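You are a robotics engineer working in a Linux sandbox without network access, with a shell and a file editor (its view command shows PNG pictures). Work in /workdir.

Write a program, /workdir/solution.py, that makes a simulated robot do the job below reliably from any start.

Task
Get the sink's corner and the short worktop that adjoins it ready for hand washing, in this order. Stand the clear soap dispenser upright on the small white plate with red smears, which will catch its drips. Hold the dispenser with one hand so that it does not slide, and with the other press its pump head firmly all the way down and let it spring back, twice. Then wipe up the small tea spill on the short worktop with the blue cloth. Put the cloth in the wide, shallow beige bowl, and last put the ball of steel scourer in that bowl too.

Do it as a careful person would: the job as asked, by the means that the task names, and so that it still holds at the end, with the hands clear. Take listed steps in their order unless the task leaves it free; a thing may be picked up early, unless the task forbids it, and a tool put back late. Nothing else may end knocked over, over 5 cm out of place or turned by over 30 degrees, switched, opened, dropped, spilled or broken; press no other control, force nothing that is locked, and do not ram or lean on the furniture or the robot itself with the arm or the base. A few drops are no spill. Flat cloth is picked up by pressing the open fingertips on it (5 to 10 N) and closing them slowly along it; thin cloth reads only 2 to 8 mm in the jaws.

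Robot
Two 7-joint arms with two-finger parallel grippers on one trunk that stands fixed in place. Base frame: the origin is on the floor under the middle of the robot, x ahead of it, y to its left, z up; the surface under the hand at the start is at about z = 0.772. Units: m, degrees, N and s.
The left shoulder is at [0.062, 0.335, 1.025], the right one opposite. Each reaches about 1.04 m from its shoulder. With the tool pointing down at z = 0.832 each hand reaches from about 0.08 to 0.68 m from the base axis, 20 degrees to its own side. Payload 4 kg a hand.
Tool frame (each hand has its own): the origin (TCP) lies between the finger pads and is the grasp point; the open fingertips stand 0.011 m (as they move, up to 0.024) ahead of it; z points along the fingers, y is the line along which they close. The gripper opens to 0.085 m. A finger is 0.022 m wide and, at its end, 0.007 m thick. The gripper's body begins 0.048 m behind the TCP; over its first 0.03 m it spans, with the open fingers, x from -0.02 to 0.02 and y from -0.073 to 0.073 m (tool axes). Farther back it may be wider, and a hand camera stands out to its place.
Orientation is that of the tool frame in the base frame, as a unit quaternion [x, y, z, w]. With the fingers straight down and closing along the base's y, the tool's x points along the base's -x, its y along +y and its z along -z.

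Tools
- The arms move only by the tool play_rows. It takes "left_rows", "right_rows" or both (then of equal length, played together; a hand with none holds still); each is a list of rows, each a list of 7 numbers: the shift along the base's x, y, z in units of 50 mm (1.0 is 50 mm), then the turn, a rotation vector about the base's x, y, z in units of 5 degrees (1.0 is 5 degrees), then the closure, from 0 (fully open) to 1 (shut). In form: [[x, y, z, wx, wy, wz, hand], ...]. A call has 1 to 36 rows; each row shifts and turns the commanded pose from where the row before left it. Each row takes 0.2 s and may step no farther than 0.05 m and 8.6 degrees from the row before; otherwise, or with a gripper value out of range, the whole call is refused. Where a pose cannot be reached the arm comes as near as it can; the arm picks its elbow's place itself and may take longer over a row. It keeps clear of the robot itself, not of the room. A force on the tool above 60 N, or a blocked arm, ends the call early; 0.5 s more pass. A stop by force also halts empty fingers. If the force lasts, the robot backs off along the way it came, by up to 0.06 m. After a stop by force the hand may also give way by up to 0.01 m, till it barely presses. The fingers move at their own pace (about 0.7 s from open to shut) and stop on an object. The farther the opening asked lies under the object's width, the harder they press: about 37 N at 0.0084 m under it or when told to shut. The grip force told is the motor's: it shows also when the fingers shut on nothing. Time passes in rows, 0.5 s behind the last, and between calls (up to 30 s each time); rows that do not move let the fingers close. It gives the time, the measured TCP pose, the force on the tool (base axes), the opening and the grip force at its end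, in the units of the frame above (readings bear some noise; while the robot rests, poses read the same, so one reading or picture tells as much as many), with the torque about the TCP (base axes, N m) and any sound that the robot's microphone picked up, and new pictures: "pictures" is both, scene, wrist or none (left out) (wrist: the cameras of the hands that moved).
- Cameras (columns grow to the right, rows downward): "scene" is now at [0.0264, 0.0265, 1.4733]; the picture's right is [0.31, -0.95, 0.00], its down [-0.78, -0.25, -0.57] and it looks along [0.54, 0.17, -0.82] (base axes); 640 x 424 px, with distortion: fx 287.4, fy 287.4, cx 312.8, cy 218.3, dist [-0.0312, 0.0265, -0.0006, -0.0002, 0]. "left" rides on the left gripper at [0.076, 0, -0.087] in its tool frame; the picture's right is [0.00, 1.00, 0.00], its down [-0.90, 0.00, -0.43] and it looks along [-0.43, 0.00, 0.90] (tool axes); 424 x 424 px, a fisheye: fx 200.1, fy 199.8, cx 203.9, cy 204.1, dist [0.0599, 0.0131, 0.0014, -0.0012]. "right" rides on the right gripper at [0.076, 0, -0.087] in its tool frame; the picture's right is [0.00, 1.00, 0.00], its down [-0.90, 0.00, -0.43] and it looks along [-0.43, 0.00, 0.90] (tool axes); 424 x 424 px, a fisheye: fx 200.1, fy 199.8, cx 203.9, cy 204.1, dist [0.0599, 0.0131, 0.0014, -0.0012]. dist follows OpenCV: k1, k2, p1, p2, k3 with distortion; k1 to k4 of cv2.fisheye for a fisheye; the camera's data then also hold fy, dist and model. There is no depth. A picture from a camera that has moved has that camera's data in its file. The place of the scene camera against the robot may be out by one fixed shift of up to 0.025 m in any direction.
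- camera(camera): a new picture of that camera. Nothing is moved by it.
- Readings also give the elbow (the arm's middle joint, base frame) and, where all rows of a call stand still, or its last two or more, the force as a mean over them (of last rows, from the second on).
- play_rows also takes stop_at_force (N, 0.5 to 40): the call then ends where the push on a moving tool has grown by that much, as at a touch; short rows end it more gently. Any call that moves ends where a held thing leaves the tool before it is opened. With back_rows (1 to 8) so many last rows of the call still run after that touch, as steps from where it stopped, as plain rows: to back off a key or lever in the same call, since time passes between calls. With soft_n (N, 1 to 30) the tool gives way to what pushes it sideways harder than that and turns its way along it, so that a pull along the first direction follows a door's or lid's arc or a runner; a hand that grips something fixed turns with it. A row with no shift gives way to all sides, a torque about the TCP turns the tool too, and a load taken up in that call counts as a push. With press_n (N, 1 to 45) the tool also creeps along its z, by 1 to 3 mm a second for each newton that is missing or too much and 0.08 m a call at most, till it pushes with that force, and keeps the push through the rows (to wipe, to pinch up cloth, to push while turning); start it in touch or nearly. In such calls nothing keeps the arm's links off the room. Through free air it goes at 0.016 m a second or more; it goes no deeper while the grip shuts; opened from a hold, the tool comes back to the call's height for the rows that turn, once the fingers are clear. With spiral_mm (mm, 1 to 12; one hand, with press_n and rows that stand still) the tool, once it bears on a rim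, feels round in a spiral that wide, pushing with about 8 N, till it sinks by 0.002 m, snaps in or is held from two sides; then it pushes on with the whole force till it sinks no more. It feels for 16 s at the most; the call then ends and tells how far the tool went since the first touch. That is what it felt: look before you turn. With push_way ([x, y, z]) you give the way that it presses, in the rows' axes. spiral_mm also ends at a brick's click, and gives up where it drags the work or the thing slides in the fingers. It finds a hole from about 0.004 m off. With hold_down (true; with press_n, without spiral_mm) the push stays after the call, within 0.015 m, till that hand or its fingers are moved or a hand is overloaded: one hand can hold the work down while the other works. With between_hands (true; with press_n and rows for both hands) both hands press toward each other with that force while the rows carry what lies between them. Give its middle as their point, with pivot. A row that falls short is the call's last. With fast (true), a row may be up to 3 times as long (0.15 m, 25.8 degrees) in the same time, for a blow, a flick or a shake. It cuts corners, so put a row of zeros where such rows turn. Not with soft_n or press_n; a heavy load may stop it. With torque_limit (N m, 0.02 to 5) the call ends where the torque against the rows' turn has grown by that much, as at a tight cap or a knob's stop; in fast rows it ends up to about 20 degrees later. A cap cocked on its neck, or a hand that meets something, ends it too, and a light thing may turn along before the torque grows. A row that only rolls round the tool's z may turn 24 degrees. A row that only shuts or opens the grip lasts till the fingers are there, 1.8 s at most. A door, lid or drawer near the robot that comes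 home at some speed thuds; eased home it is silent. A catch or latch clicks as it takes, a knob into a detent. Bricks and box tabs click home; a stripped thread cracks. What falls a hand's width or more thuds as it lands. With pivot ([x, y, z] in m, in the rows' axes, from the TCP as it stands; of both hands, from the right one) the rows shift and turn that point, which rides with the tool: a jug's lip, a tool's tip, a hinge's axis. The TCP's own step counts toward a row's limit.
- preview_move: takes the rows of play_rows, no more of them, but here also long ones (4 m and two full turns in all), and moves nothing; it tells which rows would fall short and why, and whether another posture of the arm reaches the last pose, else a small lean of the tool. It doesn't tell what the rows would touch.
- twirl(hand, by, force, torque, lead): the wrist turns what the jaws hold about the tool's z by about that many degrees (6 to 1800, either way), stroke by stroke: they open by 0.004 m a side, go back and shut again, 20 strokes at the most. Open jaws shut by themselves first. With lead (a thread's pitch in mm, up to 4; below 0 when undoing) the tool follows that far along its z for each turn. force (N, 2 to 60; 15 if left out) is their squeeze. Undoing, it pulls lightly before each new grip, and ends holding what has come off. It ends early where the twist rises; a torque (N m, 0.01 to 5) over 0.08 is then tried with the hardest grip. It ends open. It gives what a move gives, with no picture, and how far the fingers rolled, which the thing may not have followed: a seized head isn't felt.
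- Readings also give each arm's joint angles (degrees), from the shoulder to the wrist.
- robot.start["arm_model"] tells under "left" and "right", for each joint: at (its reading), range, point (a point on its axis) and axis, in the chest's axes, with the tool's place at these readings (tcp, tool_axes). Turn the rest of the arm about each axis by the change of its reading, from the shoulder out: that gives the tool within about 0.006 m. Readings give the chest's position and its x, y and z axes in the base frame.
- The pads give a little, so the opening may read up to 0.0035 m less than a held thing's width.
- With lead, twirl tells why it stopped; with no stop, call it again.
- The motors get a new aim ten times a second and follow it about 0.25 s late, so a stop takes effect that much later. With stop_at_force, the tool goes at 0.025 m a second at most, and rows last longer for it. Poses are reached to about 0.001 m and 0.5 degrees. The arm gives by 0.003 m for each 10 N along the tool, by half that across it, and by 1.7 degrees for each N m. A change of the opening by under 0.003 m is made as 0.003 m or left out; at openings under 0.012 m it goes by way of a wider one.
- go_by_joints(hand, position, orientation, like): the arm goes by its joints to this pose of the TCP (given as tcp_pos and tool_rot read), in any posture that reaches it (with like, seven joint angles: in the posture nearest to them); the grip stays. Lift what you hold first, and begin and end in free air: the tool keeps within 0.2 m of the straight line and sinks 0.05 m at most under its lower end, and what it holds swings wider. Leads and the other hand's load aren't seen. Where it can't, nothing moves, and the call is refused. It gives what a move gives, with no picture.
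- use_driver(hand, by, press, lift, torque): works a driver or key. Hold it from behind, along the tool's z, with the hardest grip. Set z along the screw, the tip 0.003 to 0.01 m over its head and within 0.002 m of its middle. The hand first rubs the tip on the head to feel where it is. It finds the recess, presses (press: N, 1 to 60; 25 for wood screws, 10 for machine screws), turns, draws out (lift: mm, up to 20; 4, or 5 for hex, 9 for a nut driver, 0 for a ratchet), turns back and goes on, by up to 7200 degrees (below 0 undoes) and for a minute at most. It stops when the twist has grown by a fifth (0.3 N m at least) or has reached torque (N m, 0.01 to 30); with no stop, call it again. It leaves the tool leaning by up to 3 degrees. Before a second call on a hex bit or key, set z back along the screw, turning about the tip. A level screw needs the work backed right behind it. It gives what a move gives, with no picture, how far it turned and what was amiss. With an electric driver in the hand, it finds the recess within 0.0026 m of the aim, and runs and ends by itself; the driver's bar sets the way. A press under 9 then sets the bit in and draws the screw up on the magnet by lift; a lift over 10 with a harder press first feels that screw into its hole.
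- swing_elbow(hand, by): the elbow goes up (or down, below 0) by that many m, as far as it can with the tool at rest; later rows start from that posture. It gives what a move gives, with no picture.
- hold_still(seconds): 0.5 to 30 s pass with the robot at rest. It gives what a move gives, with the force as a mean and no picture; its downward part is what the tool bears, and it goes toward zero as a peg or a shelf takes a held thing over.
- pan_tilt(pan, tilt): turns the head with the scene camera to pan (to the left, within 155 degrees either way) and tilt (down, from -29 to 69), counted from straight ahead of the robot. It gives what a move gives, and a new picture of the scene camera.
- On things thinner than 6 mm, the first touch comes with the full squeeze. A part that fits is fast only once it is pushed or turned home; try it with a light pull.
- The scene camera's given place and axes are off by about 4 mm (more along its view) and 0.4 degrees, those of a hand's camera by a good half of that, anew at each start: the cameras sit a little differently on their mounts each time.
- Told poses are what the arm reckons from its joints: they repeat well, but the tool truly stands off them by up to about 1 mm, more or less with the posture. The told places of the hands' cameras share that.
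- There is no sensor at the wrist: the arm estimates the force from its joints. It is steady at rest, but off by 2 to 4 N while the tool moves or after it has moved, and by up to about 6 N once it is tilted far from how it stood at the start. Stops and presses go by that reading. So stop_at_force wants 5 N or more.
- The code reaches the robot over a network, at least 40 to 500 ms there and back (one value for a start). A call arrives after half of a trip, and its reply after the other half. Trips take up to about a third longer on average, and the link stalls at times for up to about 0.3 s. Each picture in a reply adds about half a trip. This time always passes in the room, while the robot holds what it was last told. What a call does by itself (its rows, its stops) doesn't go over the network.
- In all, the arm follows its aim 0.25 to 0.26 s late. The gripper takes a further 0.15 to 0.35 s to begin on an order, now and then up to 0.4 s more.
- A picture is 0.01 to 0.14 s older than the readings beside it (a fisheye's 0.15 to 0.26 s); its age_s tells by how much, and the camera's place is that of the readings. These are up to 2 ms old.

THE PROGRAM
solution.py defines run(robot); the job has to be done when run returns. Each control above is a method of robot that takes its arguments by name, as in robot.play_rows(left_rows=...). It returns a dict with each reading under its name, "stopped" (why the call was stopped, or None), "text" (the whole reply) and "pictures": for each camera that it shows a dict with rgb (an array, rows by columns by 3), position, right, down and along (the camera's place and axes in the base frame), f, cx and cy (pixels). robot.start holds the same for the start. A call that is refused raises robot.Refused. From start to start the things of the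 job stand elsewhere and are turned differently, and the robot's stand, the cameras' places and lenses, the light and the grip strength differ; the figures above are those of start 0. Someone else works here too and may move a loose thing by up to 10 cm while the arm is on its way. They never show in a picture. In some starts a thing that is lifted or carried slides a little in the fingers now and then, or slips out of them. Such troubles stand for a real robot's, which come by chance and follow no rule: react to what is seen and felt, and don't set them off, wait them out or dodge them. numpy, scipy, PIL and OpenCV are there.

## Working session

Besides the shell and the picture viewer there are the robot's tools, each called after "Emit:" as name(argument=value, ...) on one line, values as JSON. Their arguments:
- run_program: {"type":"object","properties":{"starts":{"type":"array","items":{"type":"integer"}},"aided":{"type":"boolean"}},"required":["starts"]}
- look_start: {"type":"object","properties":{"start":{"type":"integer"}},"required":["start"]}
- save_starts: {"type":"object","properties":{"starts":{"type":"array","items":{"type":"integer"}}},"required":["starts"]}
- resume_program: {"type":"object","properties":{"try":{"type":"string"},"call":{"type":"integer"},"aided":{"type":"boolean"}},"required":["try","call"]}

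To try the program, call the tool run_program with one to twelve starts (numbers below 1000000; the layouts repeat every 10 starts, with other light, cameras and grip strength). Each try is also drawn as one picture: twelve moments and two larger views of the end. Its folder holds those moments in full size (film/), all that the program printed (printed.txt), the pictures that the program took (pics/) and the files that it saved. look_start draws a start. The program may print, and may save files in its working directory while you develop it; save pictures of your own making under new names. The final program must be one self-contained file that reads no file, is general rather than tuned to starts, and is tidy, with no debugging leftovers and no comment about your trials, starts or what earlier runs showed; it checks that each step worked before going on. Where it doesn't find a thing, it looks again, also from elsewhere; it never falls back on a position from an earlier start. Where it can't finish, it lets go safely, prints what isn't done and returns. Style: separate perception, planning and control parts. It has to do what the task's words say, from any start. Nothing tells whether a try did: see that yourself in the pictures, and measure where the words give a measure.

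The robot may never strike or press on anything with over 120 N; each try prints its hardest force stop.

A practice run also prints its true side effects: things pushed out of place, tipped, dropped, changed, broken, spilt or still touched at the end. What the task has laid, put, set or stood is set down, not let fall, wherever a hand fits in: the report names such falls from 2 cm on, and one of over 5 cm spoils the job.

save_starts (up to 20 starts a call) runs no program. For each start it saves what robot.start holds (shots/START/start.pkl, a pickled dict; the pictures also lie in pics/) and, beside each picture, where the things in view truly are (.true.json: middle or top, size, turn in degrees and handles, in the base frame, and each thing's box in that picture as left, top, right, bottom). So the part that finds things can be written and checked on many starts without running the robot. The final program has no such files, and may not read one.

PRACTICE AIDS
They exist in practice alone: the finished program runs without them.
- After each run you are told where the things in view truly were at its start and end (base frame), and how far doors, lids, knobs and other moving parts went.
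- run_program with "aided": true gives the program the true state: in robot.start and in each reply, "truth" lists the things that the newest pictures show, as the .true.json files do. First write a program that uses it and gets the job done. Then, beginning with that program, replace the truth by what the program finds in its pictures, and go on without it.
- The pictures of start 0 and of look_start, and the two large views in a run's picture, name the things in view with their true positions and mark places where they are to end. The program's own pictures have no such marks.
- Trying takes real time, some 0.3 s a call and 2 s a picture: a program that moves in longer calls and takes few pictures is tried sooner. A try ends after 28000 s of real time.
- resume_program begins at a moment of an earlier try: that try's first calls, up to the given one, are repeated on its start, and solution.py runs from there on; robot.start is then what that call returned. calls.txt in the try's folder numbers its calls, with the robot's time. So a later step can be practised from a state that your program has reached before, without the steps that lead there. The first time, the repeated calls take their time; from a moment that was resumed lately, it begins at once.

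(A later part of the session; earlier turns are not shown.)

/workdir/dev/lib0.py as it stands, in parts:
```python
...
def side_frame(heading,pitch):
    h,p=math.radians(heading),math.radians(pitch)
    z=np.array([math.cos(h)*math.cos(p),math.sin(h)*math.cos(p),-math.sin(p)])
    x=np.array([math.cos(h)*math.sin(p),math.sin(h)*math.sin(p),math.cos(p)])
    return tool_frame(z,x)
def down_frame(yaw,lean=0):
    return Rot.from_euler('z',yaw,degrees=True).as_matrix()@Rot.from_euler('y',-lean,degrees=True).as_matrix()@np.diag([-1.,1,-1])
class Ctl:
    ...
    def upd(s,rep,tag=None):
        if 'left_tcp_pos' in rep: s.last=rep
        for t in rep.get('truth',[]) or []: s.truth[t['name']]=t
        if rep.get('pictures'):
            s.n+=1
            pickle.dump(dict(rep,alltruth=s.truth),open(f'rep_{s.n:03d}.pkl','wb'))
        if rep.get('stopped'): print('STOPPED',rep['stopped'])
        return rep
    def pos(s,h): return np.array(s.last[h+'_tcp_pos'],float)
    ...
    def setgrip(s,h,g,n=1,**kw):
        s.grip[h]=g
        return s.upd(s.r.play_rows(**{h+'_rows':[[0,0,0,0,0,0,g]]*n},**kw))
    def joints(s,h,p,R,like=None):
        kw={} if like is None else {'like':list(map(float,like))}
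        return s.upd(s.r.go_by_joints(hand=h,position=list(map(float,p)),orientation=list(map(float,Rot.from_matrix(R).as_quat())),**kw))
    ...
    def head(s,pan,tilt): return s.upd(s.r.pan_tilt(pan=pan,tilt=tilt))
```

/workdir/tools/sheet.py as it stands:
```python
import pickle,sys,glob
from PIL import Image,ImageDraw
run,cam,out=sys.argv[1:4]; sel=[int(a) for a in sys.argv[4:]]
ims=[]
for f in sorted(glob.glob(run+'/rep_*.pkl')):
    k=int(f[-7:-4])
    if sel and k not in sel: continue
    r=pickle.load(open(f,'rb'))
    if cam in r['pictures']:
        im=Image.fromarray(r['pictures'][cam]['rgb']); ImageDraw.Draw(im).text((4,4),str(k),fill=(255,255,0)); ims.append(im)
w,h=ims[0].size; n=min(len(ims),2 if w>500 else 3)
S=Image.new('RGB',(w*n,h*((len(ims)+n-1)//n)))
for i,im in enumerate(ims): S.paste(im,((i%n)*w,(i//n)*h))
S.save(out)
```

Emit:
run_program(starts=[0,3,4,5], aided=true)

```text
start 0: the program ran to its end; ended at 81 s after 38 calls; force stops 0; side effects: none; picture: runs/007_start0/film.png
truly, at the start (base frame, m): clear soap dispenser middle [0.627, -0.197, 0.972], turned 77.0 degrees; side plate middle [0.447, -0.08, 0.91], turned -90.0 degrees; soap pump middle [0.634, -0.195, 1.056], slid to -0.0 (shut 0.0, open 0.009); blue scouring cloth middle [0.594, 0.129, 0.912], its own corners [[0.539, 0.162, 0.901], [0.561, 0.072, 0.901], [0.639, 0.106, 0.931], [0.639, 0.192, 0.901]], 94% lying open; pasta bowl middle [0.37, 0.408, 0.922], turned -170.0 degrees; steel scourer middle [0.697, 0.202, 0.912], turned -26.0 degrees; cold tap middle [0.705, -0.764, 1.154], turned to 0.0 degrees (shut 0.0, open 90.0)
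truly, at the end (base frame, m): clear soap dispenser middle [0.632, -0.194, 0.972], turned 79.0 degrees; side plate middle [0.447, -0.08, 0.91], turned -90.0 degrees; soap pump middle [0.64, -0.192, 1.056], slid to -0.0 (shut 0.0, open 0.009); blue scouring cloth middle [0.594, 0.129, 0.912], its own corners [[0.539, 0.162, 0.901], [0.561, 0.072, 0.901], [0.639, 0.106, 0.931], [0.639, 0.192, 0.901]], 94% lying open; pasta bowl middle [0.37, 0.408, 0.922], turned -170.0 degrees; steel scourer middle [0.697, 0.202, 0.912], turned -26.0 degrees; creased paper towel middle [0.729, -0.287, 0.932], its own corners [[0.725, -0.225, 0.9], [0.762, -0.316, 0.9], [0.781, -0.339, 0.961], [0.711, -0.247, 0.973]], 29% lying open; yellow sponge middle [0.782, -0.388, 0.911]
truly, parts that move: soap pump slides from 0 (shut) to 9 (open) mm: -0 at the start, -0 to -0 on the way, -0 at the end; cold tap turns from 0 (shut) to 90 (open) degrees: 0 at the start, 0 to 0 on the way, 0 at the end; swivel spout turns from 0 (shut) to 80 (open) degrees: 0 at the start, 0 to 0 on the way, 0 at the end; hot tap turns from 0 (shut) to 90 (open) degrees: 0 at the start, 0 to 0 on the way, 0 at the end
                                                                                                                                                                                                                                                                                                                                                                                                                                                                                                                                                                                                                                                                                                                                                                                                                                                                                                                                                                                                                                                                                                                                                                                                                                                 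                                                                                                                                                                                                                                                                                                           lift0.04 [0, 2, -1] t0 w0.0636; carry [0, 2, -1] t0 w0.0636; lift0.04 [-1, -4, 11] t0 w0.0636; carry [-2, -4, 10] t0 w0.0636; lift0.01 [0, 1, -1] t1 w0.0636; carry [0, 1, 0] t1 w0.0636; lift0.01 [-2, -4, 10] t1 w0.0633; carry [-2, -4, 10] t0 w0.0633; lift0.04 [0, 0, 0] t0 w0.0633; carry [0, 1, -7] t0 w0.0633

start 3: the program ran to its end; ended at 68 s after 38 calls; force stops 0; side effects: none; picture: runs/007_start3/film.png
truly, at the start (base frame, m): clear soap dispenser middle [0.529, -0.293, 0.972], turned -172.0 degrees; side plate middle [0.397, -0.08, 0.91], turned -90.0 degrees; soap pump middle [0.525, -0.287, 1.056], slid to -0.0 (shut 0.0, open 0.009); blue scouring cloth middle [0.544, 0.129, 0.912], its own corners [[0.489, 0.162, 0.901], [0.511, 0.072, 0.901], [0.589, 0.106, 0.931], [0.589, 0.192, 0.901]], 94% lying open; pasta bowl middle [0.409, 0.386, 0.922], turned 111.0 degrees; steel scourer middle [0.731, 0.018, 0.912], turned -82.0 degrees
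truly, at the end (base frame, m): clear soap dispenser middle [0.528, -0.289, 0.972], turned -173.0 degrees; side plate middle [0.397, -0.08, 0.91], turned -90.0 degrees; soap pump middle [0.524, -0.282, 1.056], slid to -0.0 (shut 0.0, open 0.009); blue scouring cloth middle [0.544, 0.129, 0.912], its own corners [[0.489, 0.162, 0.901], [0.511, 0.072, 0.901], [0.589, 0.106, 0.931], [0.589, 0.192, 0.901]], 94% lying open; pasta bowl middle [0.409, 0.386, 0.922], turned 111.0 degrees; steel scourer middle [0.731, 0.018, 0.912], turned -82.0 degrees; creased paper towel middle [0.679, -0.287, 0.932], its own corners [[0.675, -0.225, 0.9], [0.712, -0.316, 0.9], [0.731, -0.339, 0.961], [0.661, -0.247, 0.973]], 29% lying open; yellow sponge middle [0.732, -0.388, 0.911]; hot tap middle [0.655, -0.623, 1.15], turned to 0.0 degrees (shut 0.0, open 90.0)
truly, parts that move: soap pump slides from 0 (shut) to 9 (open) mm: -0 at the start, -0 to -0 on the way, -0 at the end; hot tap turns from 0 (shut) to 90 (open) degrees: 0 at the start, 0 to 0 on the way, 0 at the end; swivel spout turns from 0 (shut) to 80 (open) degrees: 0 at the start, 0 to 0 on the way, 0 at the end; cold tap turns from 0 (shut) to 90 (open) degrees: 0 at the start, 0 to 0 on the way, 0 at the end
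                                                                                                                                                                                                                                                                                                                                                                                                                                                                                                                                                                                                                                                                                                                                                                                                                                                                                                                                                                                                                                                                                                                                                                                                                                                                                                                                                                                                                                                                                                                                                            lift0.04 [-1, 1, -1] t1 w0.0637; carry [0, 1, 0] t1 w0.0637; lift0.04 [-2, -4, 10] t0 w0.0634; carry [-2, -4, 11] t0 w0.0634; lift0.01 [0, 0, 0] t0 w0.0637; carry [0, 1, 0] t1 w0.0637; lift0.01 [-2, -4, 11] t0 w0.0634; carry [-2, -4, 10] t0 w0.0634; lift0.04 [-1, -1, 0] t0 w0.0634; carry [0, 0, 0] t0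 w0.0634

start 4: the program ran to its end; ended at 68 s after 38 calls; force stops 0; side effects: none; picture: runs/007_start4/film.png
truly, at the start (base frame, m): clear soap dispenser middle [0.538, -0.257, 0.972], turned -12.0 degrees; side plate middle [0.447, -0.08, 0.91], turned -90.0 degrees; soap pump middle [0.54, -0.265, 1.056], slid to -0.0 (shut 0.0, open 0.009); blue scouring cloth middle [0.594, 0.129, 0.912], its own corners [[0.539, 0.162, 0.901], [0.561, 0.072, 0.901], [0.639, 0.106, 0.931], [0.639, 0.192, 0.901]], 94% lying open; pasta bowl middle [0.381, 0.406, 0.922], turned -33.0 degrees; steel scourer middle [0.752, 0.07, 0.912], turned 139.0 degrees
truly, at the end (base frame, m): clear soap dispenser middle [0.535, -0.249, 0.972], turned -10.0 degrees; side plate middle [0.447, -0.08, 0.91], turned -90.0 degrees; soap pump middle [0.537, -0.256, 1.056], slid to -0.0 (shut 0.0, open 0.009); blue scouring cloth middle [0.594, 0.129, 0.912], its own corners [[0.539, 0.162, 0.901], [0.561, 0.072, 0.901], [0.639, 0.106, 0.931], [0.639, 0.192, 0.901]], 94% lying open; pasta bowl middle [0.381, 0.406, 0.922], turned -33.0 degrees; steel scourer middle [0.752, 0.07, 0.912], turned 139.0 degrees; creased paper towel middle [0.729, -0.287, 0.932], its own corners [[0.725, -0.225, 0.9], [0.762, -0.316, 0.9], [0.781, -0.339, 0.961], [0.711, -0.247, 0.973]], 29% lying open; yellow sponge middle [0.782, -0.388, 0.911]; hot tap middle [0.705, -0.623, 1.15], turned to 0.0 degrees (shut 0.0, open 90.0)
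truly, parts that move: soap pump slides from 0 (shut) to 9 (open) mm: -0 at the start, -0 to -0 on the way, -0 at the end; hot tap turns from 0 (shut) to 90 (open) degrees: 0 at the start, 0 to 0 on the way, 0 at the end; swivel spout turns from 0 (shut) to 80 (open) degrees: 0 at the start, 0 to 0 on the way, 0 at the end; cold tap turns from 0 (shut) to 90 (open) degrees: 0 at the start, 0 to 0 on the way, 0 at the end
                                                                                                                                                                                                                                                                                                                                                                                                                                                                                                                                                                                                                                                                                                                                                                                                                                                                                                                                                                                                                                                                                                                                                                                                                                                                                                                                                                                                                                                                                                                                                            lift0.04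 [0, 1, -1] t0 w0.0636; carry [-1, 1, -1] t1 w0.0636; lift0.04 [-3, -5, 10] t0 w0.0632; carry [-2, -4, 10] t0 w0.0632; lift0.01 [-1, 1, 0] t0 w0.0632; carry [-1, 1, -6] t0 w0.0632; lift0.01 [-2, -4, 10] t0 w0.0632; carry [-2, -4, 10] t0 w0.0632; lift0.04 [-1, 1, -1] t0 w0.0636; carry [-1, 1, -1] t1 w0.0632

start 5: the program ran to its end; ended at 54 s after 38 calls; force stops 0; side effects: none; picture: runs/007_start5/film.png
truly, at the start (base frame, m): clear soap dispenser middle [0.639, -0.245, 0.972], turned 150.0 degrees; side plate middle [0.447, -0.13, 0.91], turned -90.0 degrees; soap pump middle [0.64, -0.237, 1.056], slid to -0.0 (shut 0.0, open 0.009); blue scouring cloth middle [0.594, 0.079, 0.912], its own corners [[0.539, 0.112, 0.901], [0.561, 0.022, 0.901], [0.639, 0.056, 0.931], [0.639, 0.142, 0.901]], 94% lying open; pasta bowl middle [0.353, 0.32, 0.922], turned 176.0 degrees; steel scourer middle [0.685, -0.041, 0.912], turned -109.0 degrees
truly, at the end (base frame, m): clear soap dispenser middle [0.641, -0.24, 0.972], turned 151.0 degrees; side plate middle [0.447, -0.13, 0.91], turned -90.0 degrees; soap pump middle [0.642, -0.232, 1.056], slid to -0.0 (shut 0.0, open 0.009); blue scouring cloth middle [0.594, 0.079, 0.912], its own corners [[0.539, 0.112, 0.901], [0.561, 0.022, 0.901], [0.639, 0.056, 0.931], [0.639, 0.142, 0.901]], 94% lying open; pasta bowl middle [0.353, 0.32, 0.922], turned 176.0 degrees; steel scourer middle [0.685, -0.041, 0.912], turned -109.0 degrees; creased paper towel middle [0.729, -0.337, 0.932], its own corners [[0.725, -0.275, 0.9], [0.762, -0.366, 0.9], [0.781, -0.389, 0.961], [0.711, -0.297, 0.973]], 29% lying open; yellow sponge middle [0.782, -0.438, 0.911]
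truly, parts that move: soap pump slides from 0 (shut) to 9 (open) mm: -0 at the start, -0 to -0 on the way, -0 at the end; hot tap turns from 0 (shut) to 90 (open) degrees: 0 at the start, 0 to 0 on the way, 0 at the end; swivel spout turns from 0 (shut) to 80 (open) degrees: 0 at the start, 0 to 0 on the way, 0 at the end
                                                                                                                                                                                                                                                                                                                                                                                                                                                                                                                                                                                                                                                                                                                                                                                                                                                                                                                                                                                                                                                                                                                                                                                                                                                                                                                                                                                                                                                                                                                                                            lift0.04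 [1, 2, -1] t0 w0.0637; carry [0, 2, -1] t0 w0.0637; lift0.04 [-1, -4, 11] t1 w0.0632; carry [-2, -4, 11] t0 w0.0632; lift0.01 [1, 0, -1] t0 w0.0632; carry [0, 1, -1] t0 w0.0632; lift0.01 [-2, -4, 10] t0 w0.0632; carry [-1, -4, 10] t0 w0.0632; lift0.04 [0, 1, 0] t1 w0.0632; carry [0, 1, 0] t1 w0.0632
```

```bash
cd /workdir; cat > dev/e7.py <<'E'
def run(robot):
    c=Ctl(robot); log=open('log.txt','w')
    rng=np.random.default_rng(int(abs(robot.start['left_tcp_pos'][1])*1e4))
    def look(*cams,tag=''):
        for k in cams:
            r=robot.camera(camera=k)
            for t in r.get('truth',[]): c.truth[t['name']]=t
            c.n+=1
            pickle.dump(dict(c.last,pictures=r['pictures'],alltruth=c.truth,truth=r['truth'],tag=tag),open(f'rep_{c.n:03d}.pkl','wb'))
        print(tag,c.n,c.last['t'],c.last['left_joint angles'],c.last['right_joint angles'],c.last['left_width'],c.last['right_width'],file=log,flush=True)
    def mv(h,p,R=None,**kw):
        rows=c.rows(h,p,R,kw.pop('grip',None),kw.pop('step',0.04))
        return c.upd(robot.play_rows(**{h+'_rows':rows+[[0,0,0,0,0,0,c.grip[h]]]},**kw))
    def T(n): return np.array(c.truth[n]['centre'])
    D='clear soap dispenser'
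    c.joints('right',[0.46,-0.42,1.14],side_frame(75,35),like=[-45,25,-20,95,-35,95,120])
    mv('left',[0.44,0.14,1.18],down_frame(10))
    c.head(-12,50); look('right','left',tag='survey')
    mv('right',[0.46,-0.34,1.16],side_frame(85,45)); look('right',tag='survey2')
    def pick():
        for it in range(3):
            d=T(D); hd=float(np.clip(np.degrees(np.arccos((d[0]-0.46)/0.3))+rng.uniform(-8,12),50,105))
            R=side_frame(hd,10); g=np.r_[d[:2],0.962]+0.004*R[:,2]
            mv('right',g-0.13*R[:,2]+[0,0,0.11],side_frame(hd,25)); look('right',tag='high')
            mv('right',g-0.14*R[:,2]+[0,0,0.03],R); look('right',tag='pre1')
            if np.linalg.norm(T(D)-d)>0.005: print('MOVED',d,T(D),file=log); continue
            mv('right',g-0.08*R[:,2],R); look('right',tag='pre2')
            if np.linalg.norm(T(D)-d)>0.005: print('MOVED',d,T(D),file=log); continue
            break
        mv('right',g,R,step=0.02); look('right',tag='at')
        c.setgrip('right',1.0)
        mv('right',g+[0,0,0.04],R,step=0.015); look('right',tag='lift')
        return hd
    hd=pick()
    n=np.array([rng.uniform(0.38,0.64),rng.uniform(-0.30,-0.2)+T('side plate')[1]*0.5+0.03]); R=side_frame(float(np.clip(np.degrees(np.arccos((n[0]-0.46)/0.3))+rng.uniform(-10,20),55,110)),10)
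    mv('right',np.r_[n,1.002],R,step=0.02); look('right',tag='carry')
    mv('right',c.pos('right')-[0,0,T(D)[2]-0.972],R,step=0.01); c.setgrip('right',0)
    mv('right',c.pos('right')-0.1*R[:,2],R); mv('right',c.pos('right')+[0,0,0.13],R)
    mv('right',[0.46,-0.42,1.14],side_frame(75,35)); look('right','scene',tag='survey')
    hd=pick()
    pl=T('side plate'); R=side_frame(97,10); g=np.r_[pl[:2],0.968]+0.004*R[:,2]
    mv('right',g+[0,0,0.034],R,step=0.02); look('right','left',tag='over')
    mv('right',c.pos('right')-[0,0,T(D)[2]-0.977],R,step=0.01); c.setgrip('right',0); look('right',tag='placed')
    mv('right',np.r_[T(D)[:2],0.968]+0.004*R[:,2],R); c.setgrip('right',1.0); look('right',tag='hold')
    h=np.array(c.truth['soap pump']['handles'][0]); RL=down_frame(-5,8)
    tip=lambda dz: h+[0,0,dz]-0.024*RL[:,2]
    mv('left',tip(0.06),RL,grip=1.0); mv('left',tip(0.01),RL,step=0.02); look('right',tag='abovepump')
    for k in range(2):
        c.upd(robot.play_rows(left_rows=[[0,0,0,0,0,0,1]]*10,press_n=24,push_way=[0,0,-1])); look('right',tag='pressed')
        print('press',c.pos('left')-tip(0),c.last['left_contact_force'],c.truth['soap pump']['now'],file=log)
        mv('left',tip(0.014),RL,step=0.008); look('right',tag='released')
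    mv('left',tip(0.06),RL); mv('left',[0.44,0.14,1.18],down_frame(10),grip=0)
    c.setgrip('right',0); mv('right',g-0.11*R[:,2],R,step=0.02); look('right',tag='back')
    mv('right',[0.45,-0.36,1.14],side_frame(90,30)); look('right','left','scene',tag='after')
    C='blue scouring cloth'; R=down_frame(18)
    for it in range(3):
        cl=T(C); mv('left',[cl[0]-0.005,cl[1],1.03],R,grip=0.47); look('left',tag='cloth1')
        if np.linalg.norm(T(C)-cl)>0.01: print('MOVED',cl,T(C),file=log); continue
        mv('left',[cl[0]-0.005,cl[1],0.97],R); look('left',tag='cloth2')
        if np.linalg.norm(T(C)-cl)>0.01: print('MOVED',cl,T(C),file=log); continue
        break
    mv('left',[cl[0]-0.005,cl[1],0.93],R,step=0.02); g0=0.47
    rows=[[0,0,0,0,0,0,g0]]*6+[[0,0,0,0,0,0,float(g)] for g in np.linspace(g0,1,8)]+[[0,0,0,0,0,0,1]]*2
    c.grip['left']=1.0; c.upd(robot.play_rows(left_rows=rows,press_n=7))
    mv('left',[cl[0]-0.005,cl[1],1.0],R,step=0.015); look('left',tag='clothlift')
    sp=np.array([pl[0]-0.045,pl[1]+0.225,0.9]); R=down_frame(10)
    mv('left',[sp[0]+0.09,sp[1],1.0],R); look('left',tag='spill')
    for a,b in [((0.06,0.02),(-0.06,0.02)),((0.06,-0.01),(-0.06,-0.01))]:
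        mv('left',[sp[0]+a[0],sp[1]+a[1],0.932],R,step=0.015)
        rows=[[0,0,0,0,0,0,1]]*4+[[(b[0]-a[0])/12/0.05,(b[1]-a[1])/12/0.05,0,0,0,0,1]]*12
        c.upd(robot.play_rows(left_rows=rows,press_n=7))
        mv('left',c.pos('left')+[0,0,0.06],R,step=0.02); mv('left',[sp[0]+0.09,sp[1],1.0],R); look('left',tag='wiped')
    b=T('pasta bowl'); R=down_frame(45)
    mv('left',[b[0]+0.06,b[1]-0.06,1.03],R); look('left',tag='bowl1'); b=T('pasta bowl')
    mv('left',[b[0],b[1],1.01],R); look('left',tag='bowl2'); b=T('pasta bowl')
    mv('left',[b[0],b[1],0.942],R,step=0.015); c.setgrip('left',0.4)
    mv('left',[b[0],b[1],1.08],R,step=0.02,grip=0.4); look('left',tag='clothin')
    S='steel scourer'; R=down_frame(0,22)
    mv('left',[0.62,0.11,1.11],R,grip=0); look('left','scene',tag='scsurvey')
    for it in range(3):
        s=T(S); g=np.r_[s[:2],0.926]+[-0.005,0,0]
        mv('left',g-0.11*R[:,2],R); look('left',tag='sc1')
        if np.linalg.norm(T(S)-s)>0.005: print('MOVED',s,T(S),file=log); continue
        mv('left',g-0.05*R[:,2],R); look('left',tag='sc2')
        if np.linalg.norm(T(S)-s)>0.005: print('MOVED',s,T(S),file=log); continue
        break
    mv('left',g,R,step=0.015); c.setgrip('left',1.0)
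    mv('left',g+[-0.02,0,0.06],R,step=0.015); look('left',tag='sclift')
    b=T('pasta bowl'); R=down_frame(45)
    mv('left',[b[0]+0.12,b[1]-0.1,0.99],R); look('left',tag='bowl3'); b=T('pasta bowl')
    mv('left',[b[0],b[1],0.985],R); look('left',tag='bowl4')
    mv('left',[b[0],b[1],0.94],R,step=0.015); c.setgrip('left',0.1)
    mv('left',[b[0],b[1],1.08],R,step=0.02); c.head(20,52); look('left',tag='end')
E
cat dev/lib0.py dev/e7.py > solution.py
```

```text
(no output)
```

Emit:
run_program(starts=[10,14], aided=true)

```text
start 10: the program ran to its end; ended at 144 s after 115 calls; force stops 0; side effects: none; picture: runs/008_start10/film.png
truly, at the start (base frame, m): clear soap dispenser middle [0.627, -0.197, 0.972], turned 77.0 degrees; side plate middle [0.447, -0.08, 0.91], turned -90.0 degrees; soap pump middle [0.634, -0.195, 1.056], slid to -0.0 (shut 0.0, open 0.009); blue scouring cloth middle [0.594, 0.129, 0.912], its own corners [[0.539, 0.162, 0.901], [0.561, 0.072, 0.901], [0.639, 0.106, 0.931], [0.639, 0.192, 0.901]], 94% lying open; pasta bowl middle [0.37, 0.408, 0.922], turned -170.0 degrees; steel scourer middle [0.697, 0.202, 0.912], turned -26.0 degrees; hot tap middle [0.705, -0.623, 1.15], turned to 0.0 degrees (shut 0.0, open 90.0); cold tap middle [0.705, -0.764, 1.154], turned to 0.0 degrees (shut 0.0, open 90.0)
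truly, at the end (base frame, m): clear soap dispenser middle [0.447, -0.079, 0.978], turned 126.0 degrees; side plate middle [0.447, -0.08, 0.91], turned -90.0 degrees; soap pump middle [0.451, -0.072, 1.062], slid to -0.0 (shut 0.0, open 0.009); blue scouring cloth middle [0.366, 0.423, 0.917], its own corners [[0.309, 0.441, 0.931], [0.339, 0.366, 0.906], [0.409, 0.407, 0.932], [0.4, 0.488, 0.945]], 90% lying open; pasta bowl middle [0.37, 0.408, 0.922], turned -170.0 degrees; steel scourer middle [0.368, 0.402, 0.922], turned 16.0 degrees; food waste caddy lid middle [0.429, 0.67, 1.065], turned to -0.0 degrees (shut 0.0, open 108.0); food waste caddy middle [0.43, 0.67, 0.979], turned -90.0 degrees; food waste caddy handle middle [0.505, 0.669, 1.025], turned to -94.0 degrees (shut -94.0, open 94.0); creased paper towel middle [0.729, -0.287, 0.932], its own corners [[0.725, -0.225, 0.9], [0.762, -0.316, 0.9], [0.781, -0.339, 0.961], [0.711, -0.247, 0.973]], 29% lying open; spent kitchen roll core middle [0.72, 0.58, 1.024], turned -90.0 degrees; coffee pot middle [0.74, 0.39, 1.0], turned -120.0 degrees; knob middle [0.72, 0.58, 1.175], turned -90.0 degrees; yellow sponge middle [0.782, -0.388, 0.911]; kitchen roll stand middle [0.72, 0.58, 1.037], turned -90.0 degrees
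truly, parts that move: soap pump slides from 0 (shut) to 9 (open) mm: -0 at the start, -0 to 9 on the way, -0 at the end; hot tap turns from 0 (shut) to 90 (open) degrees: 0 at the start, 0 to 0 on the way, 0 at the end; cold tap turns from 0 (shut) to 90 (open) degrees: 0 at the start, 0 to 0 on the way, 0 at the end; swivel spout turns from 0 (shut) to 80 (open) degrees: 0 at the start, 0 to 0 on the way, 0 at the end; right pan cupboard door turns from 0 (shut) to 108 (open) degrees: 0 at the start, 0 to 0 on the way, 0 at the end; food waste caddy lid turns from 0 (shut) to 108 (open) degrees: -0 at the start, -0 to -0 on the way, -0 at the end; food waste caddy handle turns from -94 (shut) to 94 (open) degrees: -94 at the start, -94 to -94 on the way, -94 at the end

start 14: the program ran to its end; ended at 152 s after 115 calls; force stops 0; side effects: none; picture: runs/008_start14/film.png
truly, at the start (base frame, m): clear soap dispenser middle [0.538, -0.257, 0.972], turned -12.0 degrees; side plate middle [0.447, -0.08, 0.91], turned -90.0 degrees; soap pump middle [0.54, -0.265, 1.056], slid to -0.0 (shut 0.0, open 0.009); blue scouring cloth middle [0.594, 0.129, 0.912], its own corners [[0.539, 0.162, 0.901], [0.561, 0.072, 0.901], [0.639, 0.106, 0.931], [0.639, 0.192, 0.901]], 94% lying open; pasta bowl middle [0.381, 0.406, 0.922], turned -33.0 degrees; steel scourer middle [0.752, 0.07, 0.912], turned 139.0 degrees
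truly, at the end (base frame, m): clear soap dispenser middle [0.448, -0.078, 0.978], turned 3.0 degrees; side plate middle [0.447, -0.08, 0.91], turned -90.0 degrees; soap pump middle [0.452, -0.085, 1.062], slid to -0.0 (shut 0.0, open 0.009); blue scouring cloth middle [0.378, 0.42, 0.917], its own corners [[0.321, 0.438, 0.929], [0.354, 0.362, 0.906], [0.424, 0.405, 0.931], [0.407, 0.487, 0.945]], 90% lying open; pasta bowl middle [0.381, 0.406, 0.922], turned -33.0 degrees; steel scourer middle [0.377, 0.399, 0.921], turned -178.0 degrees; food waste caddy lid middle [0.429, 0.67, 1.065], turned to -0.0 degrees (shut 0.0, open 108.0); food waste caddy middle [0.43, 0.67, 0.979], turned -90.0 degrees; food waste caddy handle middle [0.505, 0.669, 1.025], turned to -94.0 degrees (shut -94.0, open 94.0); creased paper towel middle [0.729, -0.287, 0.932], its own corners [[0.725, -0.225, 0.9], [0.762, -0.316, 0.9], [0.781, -0.339, 0.961], [0.711, -0.247, 0.973]], 29% lying open; coffee pot middle [0.74, 0.39, 1.0], turned -120.0 degrees; spent kitchen roll core middle [0.72, 0.58, 1.024], turned -90.0 degrees; knob middle [0.72, 0.58, 1.175], turned -90.0 degrees; yellow sponge middle [0.782, -0.388, 0.911]; kitchen roll stand middle [0.72, 0.58, 1.037], turned -90.0 degrees
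truly, parts that move: soap pump slides from 0 (shut) to 9 (open) mm: -0 at the start, -0 to 9 on the way, -0 at the end; hot tap turns from 0 (shut) to 90 (open) degrees: 0 at the start, 0 to 0 on the way, 0 at the end; cold tap turns from 0 (shut) to 90 (open) degrees: 0 at the start, 0 to 0 on the way, 0 at the end; swivel spout turns from 0 (shut) to 80 (open) degrees: 0 at the start, 0 to 0 on the way, 0 at the end; right pan cupboard door turns from 0 (shut) to 108 (open) degrees: 0 at the start, 0 to 0 on the way, 0 at the end; food waste caddy lid turns from 0 (shut) to 108 (open) degrees: -0 at the start, -0 to -0 on the way, -0 at the end; food waste caddy handle turns from -94 (shut) to 94 (open) degrees: -94 at the start, -94 to -94 on the way, -94 at the end
```

```bash
cd /workdir; cut -c1-170 runs/008_start14/log.txt; python3 tools/sheet.py runs/008_start14 right view/a.png 3 5 6 7 8 9 23 25 26 30 31 32
```

```text
survey 4 7.9 [27.6, 15.8, 2.0, 63.2, -0.6, 100.9, 144.3] [-57.0, 25.6, -18.3, 82.2, -41.5, 98.4, 116.8] 0.0853 0.0853
survey2 5 10.1 [27.6, 15.8, 2.0, 63.2, -0.6, 100.9, 144.2] [-45.9, 20.1, -21.8, 79.2, -34.9, 97.9, 109.4] 0.0853 0.0853
high 6 11.9 [27.6, 15.8, 2.0, 63.1, -0.6, 100.9, 144.2] [-49.1, 41.5, -22.9, 74.2, -43.1, 97.3, 119.0] 0.0853 0.0853
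pre1 7 13.4 [27.6, 15.8, 2.0, 63.1, -0.6, 100.9, 144.2] [-52.4, 56.2, -24.7, 77.6, -45.7, 96.5, 130.6] 0.0853 0.0853
pre2 8 15.0 [27.6, 15.8, 2.0, 63.1, -0.6, 100.9, 144.2] [-48.9, 57.7, -25.8, 85.7, -47.1, 86.8, 136.1] 0.0853 0.0853
at 9 17.1 [27.6, 15.8, 2.0, 63.1, -0.6, 100.9, 144.2] [-43.8, 57.4, -28.6, 93.2, -51.5, 76.4, 139.5] 0.0853 0.0853
lift 10 20.7 [27.6, 15.8, 2.0, 63.1, -0.6, 100.9, 144.2] [-44.4, 53.0, -29.9, 93.1, -52.4, 78.4, 135.6] 0.0853 0.0637
carry 11 22.8 [27.6, 15.8, 2.0, 63.1, -0.6, 100.9, 144.2] [-42.7, 52.7, -30.7, 94.9, -68.5, 63.2, 138.2] 0.0853 0.0637
survey 13 31.5 [27.6, 15.8, 1.9, 63.1, -0.6, 100.9, 144.2] [-60.6, 26.2, -24.0, 82.2, -39.7, 96.8, 115.2] 0.0853 0.0853
high 14 33.8 [27.6, 15.8, 1.9, 63.1, -0.6, 100.9, 144.2] [-52.6, 34.1, -26.0, 88.7, -53.0, 75.0, 115.4] 0.0853 0.0853
pre1 15 35.5 [27.6, 15.8, 1.9, 63.1, -0.6, 100.9, 144.2] [-57.3, 50.1, -27.6, 95.7, -60.9, 74.4, 137.0] 0.0853 0.0853
pre2 16 37.1 [27.6, 15.8, 1.9, 63.1, -0.6, 100.9, 144.2] [-51.6, 54.0, -29.2, 98.6, -65.2, 65.7, 142.7] 0.0853 0.0853
at 17 39.0 [27.6, 15.8, 1.9, 63.1, -0.6, 100.9, 144.2] [-44.1, 56.6, -32.3, 99.0, -71.7, 57.5, 145.9] 0.0853 0.0853
lift 18 42.6 [27.6, 15.8, 1.9, 63.1, -0.6, 100.9, 144.2] [-44.8, 52.3, -33.3, 98.8, -71.7, 58.8, 141.4] 0.0853 0.0637
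over 20 46.4 [27.6, 15.8, 1.9, 63.1, -0.6, 100.9, 144.2] [-31.4, 50.1, -37.9, 109.4, -59.1, 63.6, 143.5] 0.0853 0.0637
placed 21 50.0 [27.6, 15.8, 1.9, 63.1, -0.6, 100.9, 144.2] [-30.8, 54.3, -36.9, 110.0, -59.0, 60.8, 147.5] 0.0853 0.0848
hold 22 53.3 [27.6, 15.8, 1.9, 63.1, -0.6, 100.9, 144.2] [-30.6, 54.8, -36.8, 109.4, -58.4, 61.5, 146.9] 0.0853 0.064
abovepump 23 57.3 [48.0, 31.1, -3.2, 54.7, 7.5, 88.9, 134.2] [-30.6, 54.8, -36.8, 109.4, -58.4, 61.5, 146.9] 0.0 0.064
pressed 24 60.3 [47.7, 30.1, -3.7, 60.0, 7.7, 83.6, 133.5] [-30.6, 54.9, -36.7, 109.3, -58.4, 61.6, 146.9] 0.0 0.064
press [-7.25558730e-05  5.08886360e-04 -8.86643365e-03] [-2.7, 0.2, 23.4] 0.009
released 25 62.1 [47.3, 31.6, -4.2, 55.8, 7.6, 87.9, 134.4] [-30.6, 54.8, -36.8, 109.4, -58.4, 61.5, 146.9] 0.0 0.064
pressed 26 65.1 [47.1, 30.9, -4.5, 58.6, 7.8, 84.9, 134.0] [-30.6, 54.9, -36.7, 109.3, -58.4, 61.6, 146.9] 0.0 0.064
press [ 3.27444127e-04  8.88636037e-06 -8.66643365e-03] [-1.9, 1.7, 23.6] 0.009
released 27 66.8 [47.4, 31.5, -4.7, 55.9, 8.3, 87.8, 134.0] [-30.6, 54.7, -36.8, 109.4, -58.4, 61.5, 146.9] 0.0 0.064
back 28 73.8 [26.3, 15.8, 0.1, 63.2, -0.3, 100.7, 143.9] [-40.7, 52.6, -32.9, 102.4, -48.2, 75.4, 141.0] 0.0853 0.0853
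after 31 76.2 [26.3, 15.8, 0.1, 63.2, -0.3, 100.7, 143.9] [-55.0, 30.1, -28.3, 81.2, -38.4, 101.4, 118.6] 0.0853 0.0853
cloth1 32 79.2 [21.3, 36.9, 1.5, 57.1, -0.9, 86.2, 141.8] [-54.9, 30.2, -28.3, 81.2, -38.5, 101.4, 118.6] 0.0451 0.0853
cloth2 33 80.8 [22.0, 38.3, 2.6, 65.6, -1.7, 76.3, 142.4] [-54.9, 30.2, -28.3, 81.2, -38.5, 101.4, 118.6] 0.0451 0.0853
clothlift 34 93.5 [21.2, 37.7, 1.0, 62.0, -0.6, 80.6, 141.5] [-54.9, 30.2, -28.3, 81.2, -38.5, 101.4, 118.6] 0.0081 0.0853
spill 35 95.2 [22.3, 24.0, -0.9, 84.5, 0.2, 71.4, 146.9] [-54.9, 30.2, -28.3, 81.2, -38.5, 101.5, 118.6] 0.0081 0.0853
wiped 36 104.9 [20.1, 24.4, -4.6, 84.0, 2.2, 71.7, 145.3] [-54.9, 30.2, -28.3, 81.2, -38.5, 101.4, 118.6] 0.0076 0.0853
wiped 37 114.3 [19.3, 24.4, -5.6, 84.0, 2.6, 71.8, 144.6] [-54.9, 30.2, -28.3, 81.2, -38.5, 101.4, 118.6] 0.0076 0.0853
bowl1 38 116.7 [2.9, 11.2, 6.9, 97.0, -1.5, 72.1, 139.3] [-54.9, 30.3, -28.3, 81.2, -38.4, 101.4, 118.6] 0.0076 0.0853
bowl2 39 118.5 [-4.2, 5.4, 10.2, 107.9, -1.0, 66.9, 149.9] [-54.9, 30.3, -28.3, 81.2, -38.4, 101.4, 118.6] 0.0076 0.0853
clothin 40 124.7 [-4.7, 2.6, 9.2, 97.6, -0.2, 79.9, 149.0] [-54.9, 30.3, -28.3, 81.2, -38.4, 101.4, 118.6] 0.0513 0.0853
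scsurvey 42 128.1 [22.7, 26.0, -6.2, 65.2, 13.6, 69.9, 149.9] [-54.9, 30.3, -28.3, 81.2, -38.4, 101.4, 118.6] 0.0853 0.0853
sc1 43 130.3 [24.4, 41.1, -3.8, 54.2, 13.6, 65.3, 149.8] [-54.9, 30.3, -28.3, 81.2, -38.4, 101.4, 118.6] 0.0853 0.0853
sc2 44 131.9 [23.4, 45.9, -4.0, 55.0, 14.0, 59.8, 149.1] [-54.9, 30.3, -28.3, 81.2, -38.4, 101.4, 118.6] 0.0853 0.0853
sclift 45 138.3 [23.2, 45.7, -5.0, 52.8, 14.8, 62.5, 149.7] [-54.9, 30.3, -28.3, 81.2, -38.4, 101.4, 118.6] 0.0537 0.0853
bowl3 46 141.2 [4.2, 20.9, 2.0, 91.2, -1.0, 68.1, 133.0] [-54.9, 30.3, -28.3, 81.2, -38.4, 101.4, 118.6] 0.0537 0.0853
bowl4 47 143.2 [-8.5, 6.9, 5.4, 111.1, -0.6, 61.8, 149.1] [-54.9, 30.3, -28.3, 81.2, -38.4, 101.4, 118.6] 0.0537 0.0853
end 49 151.2 [-9.0, 2.7, 4.8, 97.6, -0.2, 79.7, 148.8] [-54.9, 30.3, -28.3, 81.2, -38.4, 101.4, 118.6] 0.0772 0.0853
```

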